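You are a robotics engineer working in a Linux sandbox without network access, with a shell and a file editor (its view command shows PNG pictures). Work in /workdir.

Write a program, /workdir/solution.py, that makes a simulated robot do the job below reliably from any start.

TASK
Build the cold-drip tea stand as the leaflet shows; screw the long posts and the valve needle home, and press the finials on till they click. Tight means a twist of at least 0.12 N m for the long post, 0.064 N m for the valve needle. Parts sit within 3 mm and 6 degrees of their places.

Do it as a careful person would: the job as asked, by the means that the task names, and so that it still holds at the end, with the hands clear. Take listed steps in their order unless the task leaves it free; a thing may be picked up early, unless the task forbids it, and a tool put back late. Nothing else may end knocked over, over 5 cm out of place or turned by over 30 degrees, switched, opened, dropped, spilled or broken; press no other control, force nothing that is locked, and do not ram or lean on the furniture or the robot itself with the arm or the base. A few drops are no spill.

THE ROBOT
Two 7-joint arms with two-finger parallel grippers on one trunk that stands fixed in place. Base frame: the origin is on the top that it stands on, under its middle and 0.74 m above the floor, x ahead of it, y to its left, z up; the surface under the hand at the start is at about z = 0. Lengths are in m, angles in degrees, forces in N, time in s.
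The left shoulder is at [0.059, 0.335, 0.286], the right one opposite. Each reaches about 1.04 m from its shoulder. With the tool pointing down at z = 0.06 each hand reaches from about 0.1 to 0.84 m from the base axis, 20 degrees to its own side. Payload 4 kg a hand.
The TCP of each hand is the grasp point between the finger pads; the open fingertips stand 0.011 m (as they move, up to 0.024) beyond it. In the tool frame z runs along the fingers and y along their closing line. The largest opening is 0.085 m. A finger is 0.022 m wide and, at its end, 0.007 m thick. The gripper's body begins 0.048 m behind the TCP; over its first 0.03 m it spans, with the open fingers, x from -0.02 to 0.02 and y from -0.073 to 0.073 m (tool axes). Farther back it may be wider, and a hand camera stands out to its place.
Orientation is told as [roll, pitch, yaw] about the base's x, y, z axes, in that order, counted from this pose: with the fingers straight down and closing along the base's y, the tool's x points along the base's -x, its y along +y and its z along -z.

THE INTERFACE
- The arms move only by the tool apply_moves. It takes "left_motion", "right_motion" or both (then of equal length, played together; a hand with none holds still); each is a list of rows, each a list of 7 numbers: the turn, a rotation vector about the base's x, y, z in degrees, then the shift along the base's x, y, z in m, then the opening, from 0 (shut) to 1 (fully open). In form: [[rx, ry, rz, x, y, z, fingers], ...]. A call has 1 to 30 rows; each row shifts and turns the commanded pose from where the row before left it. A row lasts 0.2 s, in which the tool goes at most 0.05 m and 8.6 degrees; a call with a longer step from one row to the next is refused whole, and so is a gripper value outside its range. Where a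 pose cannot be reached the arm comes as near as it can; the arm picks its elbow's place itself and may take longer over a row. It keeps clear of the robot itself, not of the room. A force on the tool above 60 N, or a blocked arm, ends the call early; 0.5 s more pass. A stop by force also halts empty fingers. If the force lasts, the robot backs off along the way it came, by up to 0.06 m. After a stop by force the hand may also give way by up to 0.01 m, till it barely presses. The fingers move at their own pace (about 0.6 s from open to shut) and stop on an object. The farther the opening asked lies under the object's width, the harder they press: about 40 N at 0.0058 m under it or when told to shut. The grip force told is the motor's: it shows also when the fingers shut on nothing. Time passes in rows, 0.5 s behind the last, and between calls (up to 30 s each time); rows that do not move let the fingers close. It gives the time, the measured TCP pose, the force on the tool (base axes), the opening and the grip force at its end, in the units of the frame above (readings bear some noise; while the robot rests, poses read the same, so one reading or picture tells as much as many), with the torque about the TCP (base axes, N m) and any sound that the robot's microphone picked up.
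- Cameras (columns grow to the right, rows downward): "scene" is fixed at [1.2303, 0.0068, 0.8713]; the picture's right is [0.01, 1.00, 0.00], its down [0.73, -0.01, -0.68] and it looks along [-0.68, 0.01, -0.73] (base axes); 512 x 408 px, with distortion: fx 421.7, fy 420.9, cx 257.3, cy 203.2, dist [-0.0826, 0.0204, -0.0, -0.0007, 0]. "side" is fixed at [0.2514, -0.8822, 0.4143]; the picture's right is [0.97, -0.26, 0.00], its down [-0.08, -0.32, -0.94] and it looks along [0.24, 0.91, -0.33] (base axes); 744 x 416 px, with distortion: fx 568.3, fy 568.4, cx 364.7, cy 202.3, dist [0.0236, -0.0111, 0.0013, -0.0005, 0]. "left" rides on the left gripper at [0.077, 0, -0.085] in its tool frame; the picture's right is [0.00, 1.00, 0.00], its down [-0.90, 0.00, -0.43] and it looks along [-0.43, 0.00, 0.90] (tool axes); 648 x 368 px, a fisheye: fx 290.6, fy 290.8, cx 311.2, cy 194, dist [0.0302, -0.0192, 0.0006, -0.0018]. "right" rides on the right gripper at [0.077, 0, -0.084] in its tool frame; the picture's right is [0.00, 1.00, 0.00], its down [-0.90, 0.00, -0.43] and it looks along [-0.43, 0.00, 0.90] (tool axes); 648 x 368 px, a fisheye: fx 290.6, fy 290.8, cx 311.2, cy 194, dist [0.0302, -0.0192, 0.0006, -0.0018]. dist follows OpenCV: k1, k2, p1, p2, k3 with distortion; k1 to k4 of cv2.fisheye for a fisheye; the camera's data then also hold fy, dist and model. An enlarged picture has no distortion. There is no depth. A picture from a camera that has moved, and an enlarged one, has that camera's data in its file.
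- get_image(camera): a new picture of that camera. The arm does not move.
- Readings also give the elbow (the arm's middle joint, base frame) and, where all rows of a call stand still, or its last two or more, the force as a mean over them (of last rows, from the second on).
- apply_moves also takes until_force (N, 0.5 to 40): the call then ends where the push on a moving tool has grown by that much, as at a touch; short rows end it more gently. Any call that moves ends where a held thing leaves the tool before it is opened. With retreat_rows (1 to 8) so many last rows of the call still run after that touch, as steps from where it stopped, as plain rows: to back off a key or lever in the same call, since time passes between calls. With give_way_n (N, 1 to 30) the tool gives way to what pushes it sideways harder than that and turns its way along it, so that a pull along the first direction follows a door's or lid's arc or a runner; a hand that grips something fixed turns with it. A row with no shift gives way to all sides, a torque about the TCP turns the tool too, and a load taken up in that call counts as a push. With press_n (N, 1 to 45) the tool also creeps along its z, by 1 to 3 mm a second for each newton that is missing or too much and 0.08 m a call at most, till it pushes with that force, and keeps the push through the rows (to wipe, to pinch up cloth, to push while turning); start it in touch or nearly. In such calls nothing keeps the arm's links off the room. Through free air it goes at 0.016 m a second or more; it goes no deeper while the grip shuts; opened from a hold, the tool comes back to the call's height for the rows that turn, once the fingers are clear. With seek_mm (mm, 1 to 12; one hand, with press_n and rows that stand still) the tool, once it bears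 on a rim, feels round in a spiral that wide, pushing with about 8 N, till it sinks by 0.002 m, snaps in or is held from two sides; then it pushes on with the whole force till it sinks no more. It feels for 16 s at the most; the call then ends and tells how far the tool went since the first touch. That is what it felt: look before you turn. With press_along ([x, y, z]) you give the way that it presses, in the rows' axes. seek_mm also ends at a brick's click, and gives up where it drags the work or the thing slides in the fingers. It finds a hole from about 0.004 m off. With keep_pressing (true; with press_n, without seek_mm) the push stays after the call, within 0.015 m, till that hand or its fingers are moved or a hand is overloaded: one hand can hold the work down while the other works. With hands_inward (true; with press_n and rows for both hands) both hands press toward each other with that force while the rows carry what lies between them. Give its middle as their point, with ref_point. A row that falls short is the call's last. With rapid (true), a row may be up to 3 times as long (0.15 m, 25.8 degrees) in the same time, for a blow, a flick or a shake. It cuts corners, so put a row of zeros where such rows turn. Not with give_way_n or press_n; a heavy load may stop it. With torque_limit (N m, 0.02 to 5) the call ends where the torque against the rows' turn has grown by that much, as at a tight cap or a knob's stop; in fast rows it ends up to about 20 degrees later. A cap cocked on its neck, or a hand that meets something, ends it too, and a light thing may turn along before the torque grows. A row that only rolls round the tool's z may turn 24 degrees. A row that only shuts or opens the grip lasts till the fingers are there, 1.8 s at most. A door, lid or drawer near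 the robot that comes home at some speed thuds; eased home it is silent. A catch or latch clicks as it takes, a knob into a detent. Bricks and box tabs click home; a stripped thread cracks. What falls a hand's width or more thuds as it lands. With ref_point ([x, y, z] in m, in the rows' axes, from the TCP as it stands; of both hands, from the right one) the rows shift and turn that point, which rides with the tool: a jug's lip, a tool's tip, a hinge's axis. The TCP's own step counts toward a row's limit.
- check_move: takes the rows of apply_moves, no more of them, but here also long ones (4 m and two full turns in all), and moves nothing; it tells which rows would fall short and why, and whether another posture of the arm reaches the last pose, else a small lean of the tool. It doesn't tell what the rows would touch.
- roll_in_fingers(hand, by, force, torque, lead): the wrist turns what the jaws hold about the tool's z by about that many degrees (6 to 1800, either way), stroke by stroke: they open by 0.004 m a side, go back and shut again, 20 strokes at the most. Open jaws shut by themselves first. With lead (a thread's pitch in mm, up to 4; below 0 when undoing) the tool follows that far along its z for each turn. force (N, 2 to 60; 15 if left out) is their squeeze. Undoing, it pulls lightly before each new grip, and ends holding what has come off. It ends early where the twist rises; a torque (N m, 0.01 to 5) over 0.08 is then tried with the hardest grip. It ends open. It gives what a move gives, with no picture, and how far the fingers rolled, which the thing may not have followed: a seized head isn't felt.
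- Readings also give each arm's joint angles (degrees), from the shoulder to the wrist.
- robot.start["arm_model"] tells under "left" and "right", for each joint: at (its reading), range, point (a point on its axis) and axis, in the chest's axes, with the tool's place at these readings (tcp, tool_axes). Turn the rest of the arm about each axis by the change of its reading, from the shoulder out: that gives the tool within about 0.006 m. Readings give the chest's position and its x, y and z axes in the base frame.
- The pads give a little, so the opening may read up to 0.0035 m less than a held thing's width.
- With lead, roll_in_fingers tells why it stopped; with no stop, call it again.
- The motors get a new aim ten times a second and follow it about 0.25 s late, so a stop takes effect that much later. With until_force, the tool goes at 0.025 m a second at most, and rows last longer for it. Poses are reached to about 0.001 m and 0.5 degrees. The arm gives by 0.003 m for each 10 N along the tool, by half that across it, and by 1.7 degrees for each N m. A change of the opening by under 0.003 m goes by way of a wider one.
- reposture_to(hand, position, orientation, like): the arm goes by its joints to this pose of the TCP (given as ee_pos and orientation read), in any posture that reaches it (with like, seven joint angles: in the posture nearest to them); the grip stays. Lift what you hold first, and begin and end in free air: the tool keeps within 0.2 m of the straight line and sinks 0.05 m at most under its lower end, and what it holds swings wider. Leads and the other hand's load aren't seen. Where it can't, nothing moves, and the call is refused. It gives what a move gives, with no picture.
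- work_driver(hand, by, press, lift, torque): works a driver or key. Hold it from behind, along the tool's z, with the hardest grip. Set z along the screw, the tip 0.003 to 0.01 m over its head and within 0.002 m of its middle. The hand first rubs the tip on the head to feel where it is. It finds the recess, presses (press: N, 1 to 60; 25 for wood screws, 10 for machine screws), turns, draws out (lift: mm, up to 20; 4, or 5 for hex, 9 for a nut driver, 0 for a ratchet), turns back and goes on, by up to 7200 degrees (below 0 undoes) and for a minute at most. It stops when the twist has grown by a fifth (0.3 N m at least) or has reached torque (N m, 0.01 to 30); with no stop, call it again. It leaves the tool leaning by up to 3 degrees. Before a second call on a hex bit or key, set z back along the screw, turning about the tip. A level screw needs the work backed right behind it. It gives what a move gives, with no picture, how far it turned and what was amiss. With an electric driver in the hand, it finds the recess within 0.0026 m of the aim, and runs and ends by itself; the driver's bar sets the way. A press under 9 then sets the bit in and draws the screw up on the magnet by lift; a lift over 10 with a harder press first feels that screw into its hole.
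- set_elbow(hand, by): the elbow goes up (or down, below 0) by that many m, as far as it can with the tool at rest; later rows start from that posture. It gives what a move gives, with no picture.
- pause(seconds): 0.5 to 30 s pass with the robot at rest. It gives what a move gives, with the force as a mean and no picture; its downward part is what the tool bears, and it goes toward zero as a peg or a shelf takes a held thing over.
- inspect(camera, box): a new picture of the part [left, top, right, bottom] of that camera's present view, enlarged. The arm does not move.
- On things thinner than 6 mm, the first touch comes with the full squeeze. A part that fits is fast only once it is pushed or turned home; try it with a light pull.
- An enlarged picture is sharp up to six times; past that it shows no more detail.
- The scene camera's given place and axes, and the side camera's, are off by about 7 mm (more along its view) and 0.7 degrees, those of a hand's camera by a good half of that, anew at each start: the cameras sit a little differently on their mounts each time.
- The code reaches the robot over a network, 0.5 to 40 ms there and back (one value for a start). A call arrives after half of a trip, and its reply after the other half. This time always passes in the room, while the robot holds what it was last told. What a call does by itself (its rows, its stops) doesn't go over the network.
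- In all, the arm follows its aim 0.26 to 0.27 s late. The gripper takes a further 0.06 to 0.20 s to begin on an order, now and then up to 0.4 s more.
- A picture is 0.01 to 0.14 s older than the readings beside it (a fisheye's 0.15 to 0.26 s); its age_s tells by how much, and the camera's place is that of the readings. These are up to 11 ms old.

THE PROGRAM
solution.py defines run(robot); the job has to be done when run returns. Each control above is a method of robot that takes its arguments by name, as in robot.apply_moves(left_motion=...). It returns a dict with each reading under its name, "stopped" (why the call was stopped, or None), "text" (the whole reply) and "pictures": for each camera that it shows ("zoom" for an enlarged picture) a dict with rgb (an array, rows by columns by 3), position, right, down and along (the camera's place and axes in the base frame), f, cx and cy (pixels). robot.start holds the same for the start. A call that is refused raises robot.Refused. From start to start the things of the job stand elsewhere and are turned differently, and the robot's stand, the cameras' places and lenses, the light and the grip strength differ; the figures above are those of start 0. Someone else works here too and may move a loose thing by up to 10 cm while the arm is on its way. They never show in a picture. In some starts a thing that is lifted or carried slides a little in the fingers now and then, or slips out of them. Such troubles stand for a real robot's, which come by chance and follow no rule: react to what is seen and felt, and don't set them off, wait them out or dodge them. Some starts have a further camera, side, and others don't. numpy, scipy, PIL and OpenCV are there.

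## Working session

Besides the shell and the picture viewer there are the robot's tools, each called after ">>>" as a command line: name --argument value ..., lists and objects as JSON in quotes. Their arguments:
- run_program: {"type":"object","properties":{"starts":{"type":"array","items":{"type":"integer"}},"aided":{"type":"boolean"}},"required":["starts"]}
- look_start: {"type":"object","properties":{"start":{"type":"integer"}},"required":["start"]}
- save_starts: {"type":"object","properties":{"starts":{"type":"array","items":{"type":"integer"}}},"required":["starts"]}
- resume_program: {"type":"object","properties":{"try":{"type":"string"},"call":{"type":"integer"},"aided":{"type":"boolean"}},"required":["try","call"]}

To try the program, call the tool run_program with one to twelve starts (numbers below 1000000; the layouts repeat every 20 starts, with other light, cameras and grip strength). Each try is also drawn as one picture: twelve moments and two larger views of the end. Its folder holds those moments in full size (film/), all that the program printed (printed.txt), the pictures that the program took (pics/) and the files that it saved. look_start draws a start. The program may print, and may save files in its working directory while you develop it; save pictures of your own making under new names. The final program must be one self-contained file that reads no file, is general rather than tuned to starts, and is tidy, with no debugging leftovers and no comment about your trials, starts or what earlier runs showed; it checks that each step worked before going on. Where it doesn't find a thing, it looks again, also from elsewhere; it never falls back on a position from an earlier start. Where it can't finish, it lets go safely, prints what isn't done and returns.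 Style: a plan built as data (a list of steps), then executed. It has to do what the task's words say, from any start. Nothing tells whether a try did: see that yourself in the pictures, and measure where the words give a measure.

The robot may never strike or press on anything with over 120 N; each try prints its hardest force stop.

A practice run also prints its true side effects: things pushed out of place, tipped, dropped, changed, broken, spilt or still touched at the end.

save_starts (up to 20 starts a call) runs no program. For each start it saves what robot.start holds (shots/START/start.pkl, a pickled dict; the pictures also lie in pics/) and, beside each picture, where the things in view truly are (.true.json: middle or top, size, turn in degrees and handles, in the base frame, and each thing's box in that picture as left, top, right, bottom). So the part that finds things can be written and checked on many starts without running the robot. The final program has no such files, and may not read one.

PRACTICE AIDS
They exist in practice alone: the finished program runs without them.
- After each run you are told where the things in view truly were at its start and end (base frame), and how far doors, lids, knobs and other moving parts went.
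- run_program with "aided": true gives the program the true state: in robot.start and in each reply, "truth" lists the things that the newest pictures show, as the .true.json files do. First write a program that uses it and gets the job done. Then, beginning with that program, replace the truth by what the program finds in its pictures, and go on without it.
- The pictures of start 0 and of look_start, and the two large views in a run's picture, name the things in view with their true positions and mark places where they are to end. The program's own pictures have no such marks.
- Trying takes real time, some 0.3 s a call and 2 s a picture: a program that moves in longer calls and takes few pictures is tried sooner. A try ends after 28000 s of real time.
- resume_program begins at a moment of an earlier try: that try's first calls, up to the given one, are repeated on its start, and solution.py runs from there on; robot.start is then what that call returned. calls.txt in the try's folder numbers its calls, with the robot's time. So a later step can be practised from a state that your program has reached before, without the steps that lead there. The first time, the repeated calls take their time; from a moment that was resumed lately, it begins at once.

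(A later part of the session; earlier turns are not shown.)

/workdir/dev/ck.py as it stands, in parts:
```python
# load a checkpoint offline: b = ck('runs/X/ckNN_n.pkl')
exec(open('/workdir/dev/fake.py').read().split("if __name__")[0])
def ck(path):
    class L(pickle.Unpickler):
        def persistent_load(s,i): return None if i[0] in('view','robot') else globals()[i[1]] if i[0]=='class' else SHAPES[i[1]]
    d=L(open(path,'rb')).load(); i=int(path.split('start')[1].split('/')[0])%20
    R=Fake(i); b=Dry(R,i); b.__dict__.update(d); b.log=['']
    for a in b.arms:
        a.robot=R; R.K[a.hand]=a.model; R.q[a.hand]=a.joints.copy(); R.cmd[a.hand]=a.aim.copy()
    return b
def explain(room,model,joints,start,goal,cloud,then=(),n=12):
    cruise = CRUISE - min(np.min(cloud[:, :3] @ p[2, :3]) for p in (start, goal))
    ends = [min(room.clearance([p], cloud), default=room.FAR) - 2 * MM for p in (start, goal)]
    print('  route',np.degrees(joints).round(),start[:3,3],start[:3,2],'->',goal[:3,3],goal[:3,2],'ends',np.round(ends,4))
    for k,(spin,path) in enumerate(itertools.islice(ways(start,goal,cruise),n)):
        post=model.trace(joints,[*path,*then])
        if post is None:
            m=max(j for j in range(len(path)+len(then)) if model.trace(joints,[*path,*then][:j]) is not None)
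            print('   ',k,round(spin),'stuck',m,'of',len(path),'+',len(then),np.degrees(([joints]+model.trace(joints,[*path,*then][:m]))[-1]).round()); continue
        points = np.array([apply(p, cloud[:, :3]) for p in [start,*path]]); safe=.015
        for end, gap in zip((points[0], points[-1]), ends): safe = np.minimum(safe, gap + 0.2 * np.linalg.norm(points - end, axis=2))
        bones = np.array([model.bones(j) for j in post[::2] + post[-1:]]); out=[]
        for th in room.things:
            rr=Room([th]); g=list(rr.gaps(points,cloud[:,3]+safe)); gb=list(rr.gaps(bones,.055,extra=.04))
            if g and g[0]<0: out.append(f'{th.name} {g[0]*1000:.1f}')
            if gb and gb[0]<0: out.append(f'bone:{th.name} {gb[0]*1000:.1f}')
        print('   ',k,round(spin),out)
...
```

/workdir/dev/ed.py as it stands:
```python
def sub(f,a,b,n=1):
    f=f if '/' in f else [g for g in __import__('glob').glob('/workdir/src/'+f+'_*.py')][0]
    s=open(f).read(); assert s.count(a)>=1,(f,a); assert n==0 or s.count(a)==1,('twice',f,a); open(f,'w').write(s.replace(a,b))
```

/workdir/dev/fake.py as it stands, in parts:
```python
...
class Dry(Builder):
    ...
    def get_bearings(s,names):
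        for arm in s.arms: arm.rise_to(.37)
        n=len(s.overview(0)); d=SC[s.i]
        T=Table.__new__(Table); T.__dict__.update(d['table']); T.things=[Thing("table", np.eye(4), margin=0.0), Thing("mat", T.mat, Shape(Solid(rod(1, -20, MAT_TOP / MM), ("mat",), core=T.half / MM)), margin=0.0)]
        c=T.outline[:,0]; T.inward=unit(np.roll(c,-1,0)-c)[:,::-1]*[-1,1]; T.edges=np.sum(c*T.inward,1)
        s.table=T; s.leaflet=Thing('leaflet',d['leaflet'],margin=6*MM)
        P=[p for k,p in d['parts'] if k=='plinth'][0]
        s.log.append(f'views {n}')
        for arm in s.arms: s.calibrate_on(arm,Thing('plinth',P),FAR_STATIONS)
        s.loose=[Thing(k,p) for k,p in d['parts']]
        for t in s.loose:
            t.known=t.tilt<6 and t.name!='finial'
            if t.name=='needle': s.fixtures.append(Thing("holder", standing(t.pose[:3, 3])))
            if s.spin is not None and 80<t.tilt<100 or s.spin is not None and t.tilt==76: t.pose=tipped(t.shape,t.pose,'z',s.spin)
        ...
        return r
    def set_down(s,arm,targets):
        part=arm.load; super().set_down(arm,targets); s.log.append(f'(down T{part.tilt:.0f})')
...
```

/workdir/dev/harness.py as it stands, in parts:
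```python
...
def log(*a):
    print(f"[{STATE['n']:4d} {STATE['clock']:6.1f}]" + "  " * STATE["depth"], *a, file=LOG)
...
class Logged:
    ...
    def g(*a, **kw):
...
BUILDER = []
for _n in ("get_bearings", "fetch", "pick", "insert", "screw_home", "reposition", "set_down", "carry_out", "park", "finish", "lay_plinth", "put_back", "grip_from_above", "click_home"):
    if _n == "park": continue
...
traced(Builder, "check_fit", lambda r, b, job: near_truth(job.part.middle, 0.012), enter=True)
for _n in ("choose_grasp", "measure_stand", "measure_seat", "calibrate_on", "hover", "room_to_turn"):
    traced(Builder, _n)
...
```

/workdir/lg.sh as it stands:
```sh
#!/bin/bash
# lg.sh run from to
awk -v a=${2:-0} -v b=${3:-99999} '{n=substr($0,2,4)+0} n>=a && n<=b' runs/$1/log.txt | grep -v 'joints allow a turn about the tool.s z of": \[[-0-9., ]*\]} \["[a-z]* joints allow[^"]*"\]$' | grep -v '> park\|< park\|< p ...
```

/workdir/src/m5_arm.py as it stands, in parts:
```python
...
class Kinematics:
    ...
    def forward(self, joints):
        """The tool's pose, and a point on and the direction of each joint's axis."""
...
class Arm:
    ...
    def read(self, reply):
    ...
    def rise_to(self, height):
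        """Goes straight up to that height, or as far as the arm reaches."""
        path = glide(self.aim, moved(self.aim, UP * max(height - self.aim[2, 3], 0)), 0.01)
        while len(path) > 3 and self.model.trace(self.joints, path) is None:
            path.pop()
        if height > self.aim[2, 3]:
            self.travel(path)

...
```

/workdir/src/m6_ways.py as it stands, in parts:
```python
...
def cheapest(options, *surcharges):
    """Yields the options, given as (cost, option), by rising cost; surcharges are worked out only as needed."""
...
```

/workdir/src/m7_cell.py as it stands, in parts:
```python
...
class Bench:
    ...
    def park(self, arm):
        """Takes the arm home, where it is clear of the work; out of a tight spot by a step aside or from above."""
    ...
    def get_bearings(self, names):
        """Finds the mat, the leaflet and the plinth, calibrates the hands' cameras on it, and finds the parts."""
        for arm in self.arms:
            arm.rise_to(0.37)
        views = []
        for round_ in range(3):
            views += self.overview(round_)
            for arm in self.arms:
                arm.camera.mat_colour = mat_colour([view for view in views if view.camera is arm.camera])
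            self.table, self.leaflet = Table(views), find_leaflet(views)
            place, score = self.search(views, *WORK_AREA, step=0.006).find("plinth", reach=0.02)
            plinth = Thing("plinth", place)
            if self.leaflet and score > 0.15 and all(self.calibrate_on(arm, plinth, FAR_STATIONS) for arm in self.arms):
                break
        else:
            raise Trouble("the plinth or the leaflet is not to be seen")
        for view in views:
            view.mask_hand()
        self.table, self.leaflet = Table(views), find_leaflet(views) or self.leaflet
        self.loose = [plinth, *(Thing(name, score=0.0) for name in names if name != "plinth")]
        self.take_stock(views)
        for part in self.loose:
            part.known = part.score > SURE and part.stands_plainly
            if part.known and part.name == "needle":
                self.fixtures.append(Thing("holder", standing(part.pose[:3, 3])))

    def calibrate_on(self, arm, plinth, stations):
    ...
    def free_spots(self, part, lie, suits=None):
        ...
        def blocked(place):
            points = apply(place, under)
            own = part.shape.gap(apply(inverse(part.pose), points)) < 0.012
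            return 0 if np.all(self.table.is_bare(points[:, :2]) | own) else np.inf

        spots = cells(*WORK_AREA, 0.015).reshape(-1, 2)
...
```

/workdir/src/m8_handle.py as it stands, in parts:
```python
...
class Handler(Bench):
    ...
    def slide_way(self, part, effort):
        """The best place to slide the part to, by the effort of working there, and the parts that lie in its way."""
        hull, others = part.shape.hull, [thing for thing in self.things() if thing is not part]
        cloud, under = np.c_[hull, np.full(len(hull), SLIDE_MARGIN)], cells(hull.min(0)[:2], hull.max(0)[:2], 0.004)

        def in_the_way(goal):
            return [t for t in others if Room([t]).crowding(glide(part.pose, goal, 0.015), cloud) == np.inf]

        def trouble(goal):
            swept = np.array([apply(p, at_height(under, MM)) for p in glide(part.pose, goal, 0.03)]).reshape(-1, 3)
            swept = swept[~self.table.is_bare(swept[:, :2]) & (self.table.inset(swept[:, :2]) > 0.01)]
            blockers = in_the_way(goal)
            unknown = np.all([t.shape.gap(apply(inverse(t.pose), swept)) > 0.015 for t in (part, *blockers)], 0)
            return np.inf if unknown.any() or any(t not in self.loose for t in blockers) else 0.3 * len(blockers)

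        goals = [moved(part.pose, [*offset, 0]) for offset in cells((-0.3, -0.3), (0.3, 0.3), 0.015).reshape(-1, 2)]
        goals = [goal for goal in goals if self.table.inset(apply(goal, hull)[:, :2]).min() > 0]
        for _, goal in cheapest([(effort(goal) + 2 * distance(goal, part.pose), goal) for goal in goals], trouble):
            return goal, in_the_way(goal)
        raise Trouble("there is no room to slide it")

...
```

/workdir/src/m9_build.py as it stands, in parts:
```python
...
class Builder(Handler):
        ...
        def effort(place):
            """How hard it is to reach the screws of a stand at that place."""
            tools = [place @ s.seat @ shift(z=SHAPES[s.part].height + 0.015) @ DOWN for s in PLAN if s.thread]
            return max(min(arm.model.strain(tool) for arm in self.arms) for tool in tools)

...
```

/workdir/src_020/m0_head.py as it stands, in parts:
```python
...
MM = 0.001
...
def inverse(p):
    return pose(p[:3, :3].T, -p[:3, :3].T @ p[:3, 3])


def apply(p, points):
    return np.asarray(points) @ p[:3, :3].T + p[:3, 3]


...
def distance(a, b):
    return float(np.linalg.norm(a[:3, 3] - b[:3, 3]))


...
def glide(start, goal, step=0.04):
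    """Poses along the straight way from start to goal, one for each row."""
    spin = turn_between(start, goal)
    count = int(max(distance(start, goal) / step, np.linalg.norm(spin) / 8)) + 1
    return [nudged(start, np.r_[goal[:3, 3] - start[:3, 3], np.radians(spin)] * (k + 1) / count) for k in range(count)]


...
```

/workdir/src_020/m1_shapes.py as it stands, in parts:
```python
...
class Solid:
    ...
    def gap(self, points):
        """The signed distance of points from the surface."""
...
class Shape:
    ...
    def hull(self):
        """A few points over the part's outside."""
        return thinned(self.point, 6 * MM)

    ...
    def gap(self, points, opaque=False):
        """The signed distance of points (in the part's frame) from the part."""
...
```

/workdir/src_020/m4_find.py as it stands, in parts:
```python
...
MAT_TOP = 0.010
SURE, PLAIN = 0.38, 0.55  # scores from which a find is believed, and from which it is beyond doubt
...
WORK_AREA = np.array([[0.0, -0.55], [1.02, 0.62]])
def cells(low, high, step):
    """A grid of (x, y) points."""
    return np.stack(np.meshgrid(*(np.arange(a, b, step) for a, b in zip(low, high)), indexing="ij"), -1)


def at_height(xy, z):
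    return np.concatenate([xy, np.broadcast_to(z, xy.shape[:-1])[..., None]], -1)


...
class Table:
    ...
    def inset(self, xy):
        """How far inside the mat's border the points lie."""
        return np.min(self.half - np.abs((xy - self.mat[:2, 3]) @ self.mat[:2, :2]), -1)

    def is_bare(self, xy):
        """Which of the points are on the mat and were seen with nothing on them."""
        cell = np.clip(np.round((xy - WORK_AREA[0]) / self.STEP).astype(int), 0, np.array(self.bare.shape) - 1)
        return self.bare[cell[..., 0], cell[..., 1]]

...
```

View /workdir/pics/a.png

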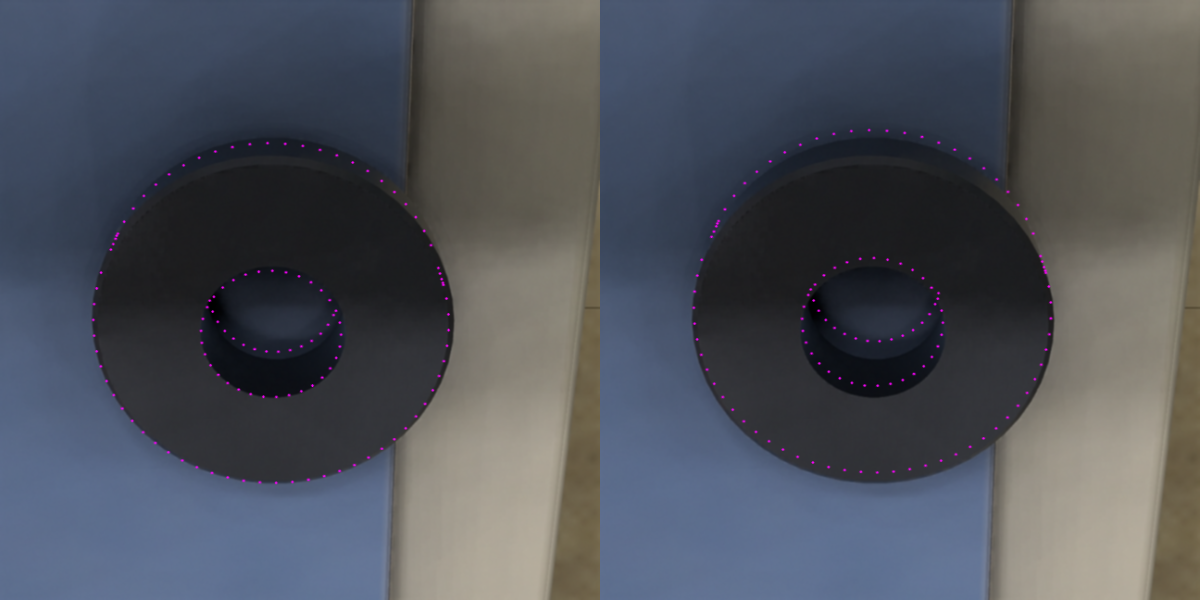

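```bash
cd /workdir; sed -i 's/g=list(rr.gaps(points,cloud\[:,3\]+safe)); gb=list(rr.gaps(bones,.055,extra=.04))/g=[x for _,x in rr.gaps(points,cloud[:,3]+safe)]; gb=[x for _,x in rr.gaps(bones,.055,extra=.04)]/' dev/ck.py
python3 - <<'P'
s=open('/workdir/dev/fake.py').read()
s=s.replace('''    def set_down(s,arm,targets):''','''    def slide_way(s,*a):
        t=time.time(); g,b=super().slide_way(*a); s.log.append(f'(slide {g[:2,3].round(3)} {[x.name for x in b]} {time.time()-t:.1f}s)'); return g,b
    def set_down(s,arm,targets):''')
open('/workdir/dev/fake.py','w').write(s)
s=open('/workdir/dev/harness.py').read()
s=s.replace('"grip_from_above", "click_home")','"grip_from_above", "click_home", "slide")').replace('"hover", "room_to_turn")','"hover", "room_to_turn", "slide_way")')
open('/workdir/dev/harness.py','w').write(s)
P
(OMP_NUM_THREADS=1 python3 dev/fake.py 7 2 2>&1 | tail -12) & (OMP_NUM_THREADS=1 python3 dev/fake.py 18 8 2>&1 | tail -12); wait
cat > dev/t43.py <<'P'
exec(open('/workdir/dev/ck.py').read())
def go(b,a):
    t=time.time(); n=a.robot.n; b.park(a); print('parked',a.robot.n-n,'calls',a.robot.rep,'rep',f'{time.time()-t:.1f}s')
os.environ['Q']='1'
b=ck('runs/020_start163/ck03_168.pkl'); go(b,b.arms[0])
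b=ck('runs/020_start178/ck10_350.pkl'); a=b.arms[1]; R=a.robot
a.joints=np.radians([67.4, 65.5, -26.8, 107.2, 73.2, 95.8, 2.1]); a.aim=a.tool=a.model.forward(a.joints)[0]; a.opening=.033; R.q['right']=a.joints; R.cmd['right']=a.aim
b.arms[0].joints=R.q['left']=np.radians([-4.2, 15.8, 18.3, 72.3, -4.9, 92.4, 5.0])
a.rise_to(.14); go(b,a)
P
python3 dev/t43.py
```

```text
18 views 6 c3 c3 c3 c3 long :L long :L coast:L20<6/7> (down T0) coast:L beake:L shelf:L dripp:L20<1/2> strai:L sprea:L short:L short:R70 (down T0) short:L<1/1> shelf:R<5/5> finia:L finia:L-20 tank:L needl:L20 needl:L lid:L | robot 775s calls 352 pics 81 rep 3 q7 -97..97 cpu 36s
8 views 6 c3 c3 c3 c3 long :R long :L coast:L<5/6> beake:L<6/7> shelf:R dripp:L strai:L sprea:L-10 short:L short:L-10 shelf:R<4/5> finia:R finia:L-30 tank:L needl:L lid:L<5/7> | robot 721s calls 323 pics 72 rep 5 q7 -105..97 cpu 21s
plinth: no hand can take it
plinth: no hand can take it
plinth: no hand can take it
plinth: no hand can take it
plinth: no hand can take it
plinth: no hand can take it
plinth: no hand can take it
7 views 6 c3 c3 (slide [0.567 0.049] ['short post'] 4.1s) short:R (down T0) (slide [ 0.507 -0.056] ['coaster', 'shelf', 'shelf'] 5.6s) (slide [ 0.507 -0.056] ['coaster', 'shelf', 'shelf'] 5.4s) coast:R<9/10> (down T0) (slide [ 0.507 -0.056] ['shelf', 'shelf'] 5.1s) (slide [ 0.507 -0.056] ['shelf', 'shelf'] 6.1s) (slide [ 0.507 -0.056] ['shelf', 'shelf'] 6.5s) (slide [ 0.507 -0.056] ['shelf', 'shelf'] 5.7s) (slide [ 0.507 -0.056] ['shelf', 'shelf'] 6.3s) (slide [ 0.507 -0.056] ['shelf', 'shelf'] 6.1s) (slide [ 0.507 -0.056] ['shelf', 'shelf'] 6.2s) (slide [ 0.507 -0.056] ['shelf', 'shelf'] 6.0s) (slide [ 0.507 -0.056] ['shelf', 'shelf'] 6.1s) (slide [ 0.507 -0.056] ['shelf', 'shelf'] 5.3s) (slide [ 0.507 -0.056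] ['shelf', 'shelf'] 5.6s) (slide [ 0.507 -0.056] ['shelf', 'shelf'] 5.8s) (slide [ 0.507 -0.056] ['shelf', 'shelf'] 5.8s) FAILED plinth | robot 246s calls 77 pics 37 rep 7 q7 0..0 cpu 152s
2 views 6 c3 c3 c3 c3 long :L long :L coast:L30<6/9> (down T0) coast:L beake:L10<1/2> shelf:L dripp:L strai:L sprea:L10 short:L short:L shelf:R<5/5> finia:L finia:L-10 tank:L needl:L20 needl:L lid:R30<6/10> | robot 743s calls 338 pics 79 rep 2 q7 -100..97 cpu 27s
    left 14   [ 27.  27.  75.  74. -26.  98.  25.] [472. 454. 392.] 0
parked 2 calls 1 rep 0.1s
    right 8   [ 66.  57. -29. 109.  70.  98.   8.] [345. -45. 140.] 0
    right 3   [ 61.  55. -28. 108.  76.  97.  13.] [395. -45. 150.] 0
    right 30   [-10.   9.   0.  85.   2.  80.  10.] [ 464. -414.  373.] 0
    right 4   [-14.  16.   5.  72.  -1.  92.   1.] [ 472. -454.  392.] 0
parked 3 calls 0 rep 2.8s
```

```bash
cd /workdir; python3 - <<'P'
exec(open('/workdir/dev/ed.py').read())
sub('m4','''    def is_bare(self, xy):
        """Which of the points are on the mat and were seen with nothing on them."""
''','''    def account_for(self, thing):
        """Counts the mat under and next to a thing that is known as bare."""
        grid = cells(*WORK_AREA, self.STEP)
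        near = thing.shape.gap(apply(inverse(thing.pose), at_height(grid, MAT_TOP + MM))) < 0.014
        self.bare |= near & (self.inset(grid) > 0)

    def is_bare(self, xy):
        """Which of the points are on the mat and were seen with nothing unknown on them."""
''')
sub('m7','''            part.known = part.score > SURE and part.stands_plainly
''','''            part.known = part.score > SURE and part.stands_plainly
            if part.score:
                self.table.account_for(part)
''')
sub('m7','''            points = apply(place, under)
            own = part.shape.gap(apply(inverse(part.pose), points)) < 0.012
            return 0 if np.all(self.table.is_bare(points[:, :2]) | own) else np.inf
''','''            return 0 if np.all(self.table.is_bare(apply(place, under)[:, :2])) else np.inf
''')
sub('m8','''        cloud, under = np.c_[hull, np.full(len(hull), SLIDE_MARGIN)], cells(hull.min(0)[:2], hull.max(0)[:2], 0.004)
''','''        cloud = np.c_[hull, np.full(len(hull), SLIDE_MARGIN)]
        under = at_height(cells(hull.min(0)[:2], hull.max(0)[:2], 0.004), 0.0)
''')
sub('m8','''        def trouble(goal):
            swept = np.array([apply(p, at_height(under, MM)) for p in glide(part.pose, goal, 0.03)]).reshape(-1, 3)
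            swept = swept[~self.table.is_bare(swept[:, :2]) & (self.table.inset(swept[:, :2]) > 0.01)]
            blockers = in_the_way(goal)
            unknown = np.all([t.shape.gap(apply(inverse(t.pose), swept)) > 0.015 for t in (part, *blockers)], 0)
            return np.inf if unknown.any() or any(t not in self.loose for t in blockers) else 0.3 * len(blockers)
''','''        def blocked(goal):
            swept = np.array([apply(p, under)[..., :2] for p in glide(part.pose, goal, 0.03)])
            return 0 if np.all(self.table.is_bare(swept) | (self.table.inset(swept) < 0.01)) else np.inf

        def clearing(goal):
            return sum(0.3 if thing in self.loose else np.inf for thing in in_the_way(goal))
''')
sub('m8','''        for _, goal in cheapest([(effort(goal) + 2 * distance(goal, part.pose), goal) for goal in goals], trouble):
''','''        options = [(effort(goal) + 2 * distance(goal, part.pose), goal) for goal in goals]
        for _, goal in cheapest(options, blocked, clearing):
''')
s=open('/workdir/dev/fake.py').read()
s=s.replace('''            if t.name=='needle': s.fixtures''','''            T.account_for(t)
            if t.name=='needle': s.fixtures''')
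open('/workdir/dev/fake.py','w').write(s)
P
(OMP_NUM_THREADS=1 python3 dev/fake.py 7 2>&1 | tail -12) & (OMP_NUM_THREADS=1 python3 dev/fake.py 6 2>&1 | tail -12); wait
```

```text
7 views 6 c3 c3 (slide [0.567 0.049] ['short post'] 2.9s) short:R (down T0) (slide [0.567 0.049] [] 0.2s) plint:L5 c3 c3 long :L long :L coast:R<9/10> beake:L shelf:L dripp:L strai:L10 sprea:L short:L short:L shelf:R<4/5> (study 2) finia:L (study 2) finia:L<2/2> tank:L needl:L20 needl:L lid:L-30 | robot 791s calls 353 pics 81 rep 5 q7 -102..96 cpu 39s
6 views 6 c3 c3 c3 c3 long :L long :L coast:L beake:L shelf:L dripp:L strai:L<1/1> sprea:L short:L-90 (down T90) short:R-60 (down T0) short:L short:L-90<2/3> (down T90) short:R-60 (down T0) short:L shelf:L<4/5> finia:L finia:L tank:L-90<1/1> (down T90) tank:L-50 (down T0) tank:L needl:L20 needl:L lid:R30<9/10> | robot 974s calls 424 pics 107 rep 6 q7 -95..97 cpu 66s
```

```bash
cd /workdir; awk 'length>120{print FILENAME": "FNR}' src/m*.py; python3 -m pyflakes --version 2>&1 | head -1; ./build.sh dev TROUBLES=14 CLOCK=2200; sed -n '/def slide_way/,$p' src/m8_handle.py; for r in 160:438:446 174:248:255 176:195:202 177:175:182 166:600:610; do IFS=: read a b c <<< $r; echo == $a; W=170 ./lg.sh 020_start$a $b $c | head -16; done
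```

```text
python3.13: No module named pyflakes
2571 lines
    def slide_way(self, part, effort):
        """The best place to slide the part to, by the effort of working there, and the parts that lie in its way."""
        hull, others = part.shape.hull, [thing for thing in self.things() if thing is not part]
        cloud = np.c_[hull, np.full(len(hull), SLIDE_MARGIN)]
        under = at_height(cells(hull.min(0)[:2], hull.max(0)[:2], 0.004), 0.0)

        def in_the_way(goal):
            return [t for t in others if Room([t]).crowding(glide(part.pose, goal, 0.015), cloud) == np.inf]

        def blocked(goal):
            swept = np.array([apply(p, under)[..., :2] for p in glide(part.pose, goal, 0.03)])
            return 0 if np.all(self.table.is_bare(swept) | (self.table.inset(swept) < 0.01)) else np.inf

        def clearing(goal):
            return sum(0.3 if thing in self.loose else np.inf for thing in in_the_way(goal))

        goals = [moved(part.pose, [*offset, 0]) for offset in cells((-0.3, -0.3), (0.3, 0.3), 0.015).reshape(-1, 2)]
        goals = [goal for goal in goals if self.table.inset(apply(goal, hull)[:, :2]).min() > 0]
        options = [(effort(goal) + 2 * distance(goal, part.pose), goal) for goal in goals]
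        for _, goal in cheapest(options, blocked, clearing):
            return goal, in_the_way(goal)
        raise Trouble("there is no room to slide it")

    def slide(self, part, effort):
        """Slides the plinth over the mat, by its ring, to where the effort is low; or first clears its way."""
        goal, blockers = self.slide_way(part, effort)
        if blockers:
            self.kept_free = [Thing(part.name, p, margin=SLIDE_MARGIN) for p in glide(part.pose, goal)]
            if blockers[0].known:
                return self.reposition(blockers[0])
            return self.study(blockers[0])
        choices = (self.choose_grasp([part], (tilt, -tilt), [(0.0, goal)], SET_DOWN_RISE) for tilt in (0, 5, 10))
        choice = next(filter(None, choices), None)
        if not choice:
            raise Trouble("no hand can take it")
        if self.take_hold(*choice):
            arm, offset = choice[0], (goal - part.pose)[:3, 3]
            arm.creep(moved(arm.aim, UP * 2 * MM), moved(arm.aim, offset + UP * 2 * MM), force=15)
            offset = (arm.tool - arm.gripped_at)[:3, 3] * [1, 1, 0]
            part.pose = moved(part.pose, offset)
            self.lower(arm, moved(arm.gripped_at, offset))
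== 160
[ 438 822.8] look left [ 256. -180. 20.] r34 dist187 f1524
[ 438 822.8] fit confirm q0.94 d [ 0.5 -0. 0. ] rot [-0. -0. 0.]
[ 438 822.8] < confirm left finial(256.4,-180.1,10.0 h-0.1)s0.89 = True
[ 439 824.6] apply L n6 d[ 2.5 1. -25. ] {'until_force': 4.0} -> [ 261.3 -178.6 78. ] [ 0.2 0.3 31. ] w40.7 g0 F[-0.3 0.6 0.3] Tz0.01 
[ 440 826.7] apply L n8 d[ -1.4 -0.3 -39.9] {'until_force': 4.0} -> [ 260.1 -180. 37.6] [ 0.2 0.3 31. ] w40.7 g0 F[-0.3 0. -0.2] Tz-0.01 
[ 441 828.1] apply L n2 d[0. 0. 0.] -> [ 260.1 -180. 37.5] [ 0.2 0.3 31. ] w0.2 g24 F[-0.2 -1.1 -0.5] Tz0.01 
[ 442 829.0] apply L n2 d[ 1.1 -0.9 -0.7] -> [ 261.3 -181.1 36.1] [ 0.2 0.3 31. ] w40.0 g0 F[ 0.1 -0.4 -0.6] Tz-0.01 
[ 443 831.1] apply L n8 d[ 0. 0. 67.1] -> [ 260.8 -180. 104.3] [ 0.1 0.3 31. ] w40.0 g0 F[ 0.7 -0.5 0.1] Tz0.05 
[ 443 831.1] SAY finial: the fingers did not close on it
[ 443 831.1] > fetch job(st0 m0 t0)
[ 443 831.1] > study finial(259.0,-179.1,10.0 h-0.1)s0.89
[ 445 832.3] apply L n3 d[31.9 22.6 31.6] -> [ 293.1 -158.2 135.8] [ 0.2 0.3 31. ] w40.0 g0 F[0.2 0.7 0. ] Tz0.04 
[ 446 832.3] look left [ 259. -179. 20.] r54 dist207 f1122
== 174
[ 248 487.0] look left [787. 97. 32.] r54 dist218 f1240
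[ 248 487.0] fit confirm q1.00 d [ 0.3 -0.2 0. ] rot [ 0. 0. -0.]
[ 248 487.0] < confirm left strainer(786.8,97.2,10.0 h0.1)s0.72 = True
[ 249 488.9] apply L n6 d[ -3.7 -1.2 -25. ] {'until_force': 4.0} -> [783.6 96.4 111. ] [ -0.3 19.7 177.3] w69.9 g0 F[-0.3 -1. -0.1] Tz0.04 
[ 250 491.1] apply L n8 d[ 0.3 -0.3 -39.5] {'until_force': 4.0} -> [783.6 95.3 71.9] [ -0.3 19.8 177.3] w69.9 g0 F[-0.3 0.5 0.5] Tz-0.03 
[ 251 492.6] apply L n2 d[0. 0. 0.] -> [783.8 95.5 71.8] [ -0.2 19.8 177.4] w0.0 g14 F[ 0.2 -1. -0.2] Tz-0.01 
[ 252 493.5] apply L n2 d[-0.3 -0.4 0. ] -> [783.5 95.6 72.5] [ -0.2 19.8 177.4] w70.3 g0 F[ 0. 0.4 -0.2] Tz0.01 
[ 253 495.7] apply L n8 d[ 0. 0. 64.3] -> [783.3 95.7 136.6] [ -0.2 19.8 177.4] w70.3 g0 F[0.1 0.4 0.2] Tz-0.01 
[ 253 495.7] SAY strainer: the fingers did not close on it
[ 253 495.7] > fetch job(st0 m0 t0)
[ 253 495.7] > study strainer(783.1,96.0,10.0 h0.0)s0.72
[ 255 496.9] apply L n3 d[-67.4 11.1 -3.3] -> [715.2 107.2 135. ] [ 3.9 14.3 178. ] w70.3 g0 F[-0.7 1. -0.8] Tz0.00 
== 176
[ 195 405.2] look right [ 568. -131. 42.] r62 dist182 f964
[ 195 405.2] fit confirm q0.98 d [0.3 0.1 0.2] rot [ 0. 0. -0.]
[ 195 405.2] < confirm right beaker(568.2,-131.1,10.0 h0.5)s0.48 = True
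[ 196 406.9] apply R n5 d[ -0.7 -0.9 -24.8] {'until_force': 4.0} -> [ 568.5 -132.8 105.7] [ 0.4 -0.3 162.4] w72.0 g0 F[ 0.3 -0.5 0.4] Tz0.00 
[ 197 409.2] apply R n8 d[ -0.6 0.5 -39.9] {'until_force': 4.0} -> [ 567.9 -132.2 66. ] [ 0.4 -0.3 162.4] w72.0 g0 F[-0.6 -0.2 -0.1] Tz0.02 
[ 198 410.7] apply R n2 d[0. 0. 0.] -> [ 567.9 -132.1 66.3] [ 0.3 -0.3 162.4] w0.1 g20 F[-0.1 0.1 -1.1] Tz-0.01 
[ 199 411.7] apply R n2 d[ 0.4 -0.1 0.5] -> [ 567.7 -132.3 67. ] [ 0.3 -0.3 162.4] w72.5 g0 F[ 0. 0.3 -0.4] Tz-0.01 
[ 200 413.8] apply R n8 d[ 0. 0. 63.8] -> [ 568.6 -132.2 129.7] [ 0.3 -0.3 162.4] w72.5 g0 F[ 0.5 -0.1 0.1] Tz0.02 
[ 200 413.8] SAY beaker: the fingers did not close on it
[ 200 413.8] > fetch job(st0 m0 t0)
[ 200 413.8] > study beaker(567.5,-132.0,10.2 h0.5)s0.48
[ 202 415.1] apply R n3 d[-38.3 12.4 26.4] -> [ 529.9 -119.4 156.4] [ 0.3 -0.3 162.4] w72.5 g0 F[ 0.5 -0.1 -0.2] Tz0.00 
== 177
[ 175 372.3] look left [680. 44. 16.] r50 dist189 f1186
[ 175 372.3] fit confirm q1.00 d [ 0.3 -0.1 -0.1] rot [ 0. -0. 0.]
[ 175 372.3] < confirm left coaster(680.2,44.2,10.0 h-0.1)s0.83 = True
[ 176 374.1] apply L n6 d[ -1.7 0.9 -25.1] {'until_force': 4.0} -> [678.5 44.9 75.3] [ -0.1 0.1 -104.6] w75.5 g0 F[-0.1 -0.7 0.7] Tz0.00 
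[ 177 376.5] apply L n9 d[ 0.1 0.4 -40.1] {'until_force': 4.0} -> [678.4 44.7 35.1] [ -0.1 0.1 -104.6] w75.5 g0 F[-0.4 0.8 0. ] Tz0.00 
[ 178 378.0] apply L n2 d[0. 0. 0.] -> [678.5 44.7 35.3] [ 0. 0.1 -104.6] w0.4 g33 F[-0.4 0.4 -0.6] Tz-0.01 
[ 179 378.9] apply L n2 d[-0.1 -0.9 0.1] -> [678.7 43.6 35.3] [ 0. 0.1 -104.6] w75.3 g0 F[-0.9 0.1 0.3] Tz0.03 
[ 180 381.1] apply L n8 d[ 0. 0. 64.9] -> [678.2 44.5 100.9] [ 0. 0.1 -104.6] w76.2 g0 F[-0.3 0.1 -0.3] Tz-0.01 
[ 180 381.1] SAY coaster: the fingers did not close on it
[ 180 381.1] > fetch job(st0 m0 t0)
[ 180 381.1] > study coaster(678.5,45.1,9.9 h-0.1)s0.83
[ 182 382.4] apply L n3 d[-37.4 -24.5 28.7] -> [640.5 19.9 130. ] [ 14.7 -2.6 -105.1] w76.2 g0 F[0.1 0. 0. ] Tz0.00 
== 166
[ 600 1065.1] apply R n18 d[-311.4 274.4 27.8] -> [ 160.9 -180.4 421.2] [ 0. 0. -180.] w85.3 g0 F[-0.8 -0.6 0.6] Tz-0.01 
[ 601 1065.1] look right [ 200. -180. 0.] r1000 dist512 f324
[ 603 1067.3] apply R n8 d[260. 0. -60.] -> [ 421.2 -180.3 358.9] [ 0. -0.2 180. ] w85.3 g0 F[ 0.1 0.1 -0.2] Tz0.01 
[ 604 1067.3] look right [ 460. -180. 0.] r1000 dist450 f324
[ 606 1069.2] apply R n6 d[170.6 -21.1 -22.3] -> [ 590.7 -201.5 337.3] [ -3.2 14.5 179.4] w85.3 g0 F[-0.8 0.7 -0.4] Tz0.03 
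[ 607 1069.2] look right [ 720. -180. 0.] r1000 dist451 f324
[ 607 1069.2] < take_stock = None cpu1.1
[ 607 1069.2] finial(330.5,-63.9,10.0 h-0.0)s0.61 tilt0
[ 607 1069.2] tank(862.9,241.9,28.3 z=(0.753,0.658,0.001) h-46.5)s0.50 tilt90
[ 607 1069.2] needle(772.0,227.3,10.1 z=(0.001,-0.018,1.000) h-0.2)s0.57 tilt1
[ 607 1069.2] lid(737.3,-7.5,10.7 z=(0.303,-0.339,0.890) h3.0)s0.57 tilt27
[ 607 1069.2] SAY finial: the fingers met something
[ 607 1069.2] > fetch job(st0 m0 t0)
[ 607 1069.2] > study finial(330.5,-63.9,10.0 h-0.0)s0.61
[ 609 1072.9] apply R n13 d[-300.1 137.5 -202.8] -> [288.9 -63.4 134.6] [ -0.1 0. 179.5] w85.3 g0 F[ 1. 0.1 -0.4] Tz-0.01 
[ 610 1072.9] look right [330. -64. 20.] r54 dist207 f1103
```

```bash
cd /workdir && ls && wc -l src/*.py solution.py && cat build.sh && tail -30 solution.py
```

```text
build.sh
dev
lg.sh
mont.py
pics
runs
shots
solution.py
src
src_017
src_018
src_019
src_020
src_old
start0
tt.py
   101 src/m0_head.py
   190 src/m1_shapes.py
    95 src/m2_parts.py
    64 src/m2b_hand.py
   295 src/m3_vision.py
   325 src/m4_find.py
   253 src/m5_arm.py
   181 src/m6_ways.py
   226 src/m7_cell.py
   319 src/m8_handle.py
   362 src/m9_build.py
  2571 solution.py
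  4982 total
#!/bin/bash
# build.sh            -> final solution.py
# build.sh dev [k=v]  -> with the logging harness (RESUME=path STOP=n)
cd /workdir
python3 - "$@" <<'P'
import glob,sys
parts=[open(f).read().strip('\n') for f in sorted(glob.glob('src/m*.py'))]
text='\n\n\n'.join(parts)+'\n'
if len(sys.argv)>1:
    cfg=dict(a.split('=',1) for a in sys.argv[2:])
    text+='\n\nCFG = '+repr(cfg)+'\n'+open('dev/harness.py').read()
    if 'EXTRA' in cfg: text+='\n'+open(cfg['EXTRA']).read()
open('solution.py','w').write(text)
compile(text,'solution.py','exec'); print(text.count('\n'),'lines')
P
class Loader(pickle.Unpickler):
    def persistent_load(s, i):
        return None if i[0] == "view" else s.robot if i[0] == "robot" else globals()[i[1]] if i[0] == "class" else SHAPES[i[1]]
_carry_out = Builder.carry_out
def carry_out(s, step):
    k = PLAN.index(step)
    if k < len(s.done): return True
    if k >= int(CFG.get("STOP", 99)): return False
    ok = _carry_out(s, step)
    if ok:
        with open(f"ck{k+1:02d}_{STATE['n']}.pkl", "wb") as f: Saver(f).dump(s.__dict__)
    return ok
Builder.carry_out = carry_out
_init = Builder.__init__
def init(s, robot):
    BUILDER.append(s)
    if "RESUME" in CFG:
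        L = Loader(open("/workdir/" + CFG["RESUME"], "rb")); L.robot = robot; s.__dict__.update(L.load()); s.done = PLAN[:len(s.done)]
        if "after_resume" in globals(): after_resume(s, robot)
    else: _init(s, robot)
Builder.__init__ = init
_run = run
def run(robot):
    global print
    print = lambda *a, **kw: builtins.print(*a, **kw) if "file" in kw else say(*a)
    t = time.process_time()
    try: _run(Logged(robot))
    except Exception:
        log(traceback.format_exc()); builtins.print(traceback.format_exc()[-900:])
    builtins.print(f"clock {STATE['clock']:.0f} calls {STATE['n']} cpu {time.process_time()-t:.0f} mem {resource.getrusage(0).ru_maxrss//1024}")
```

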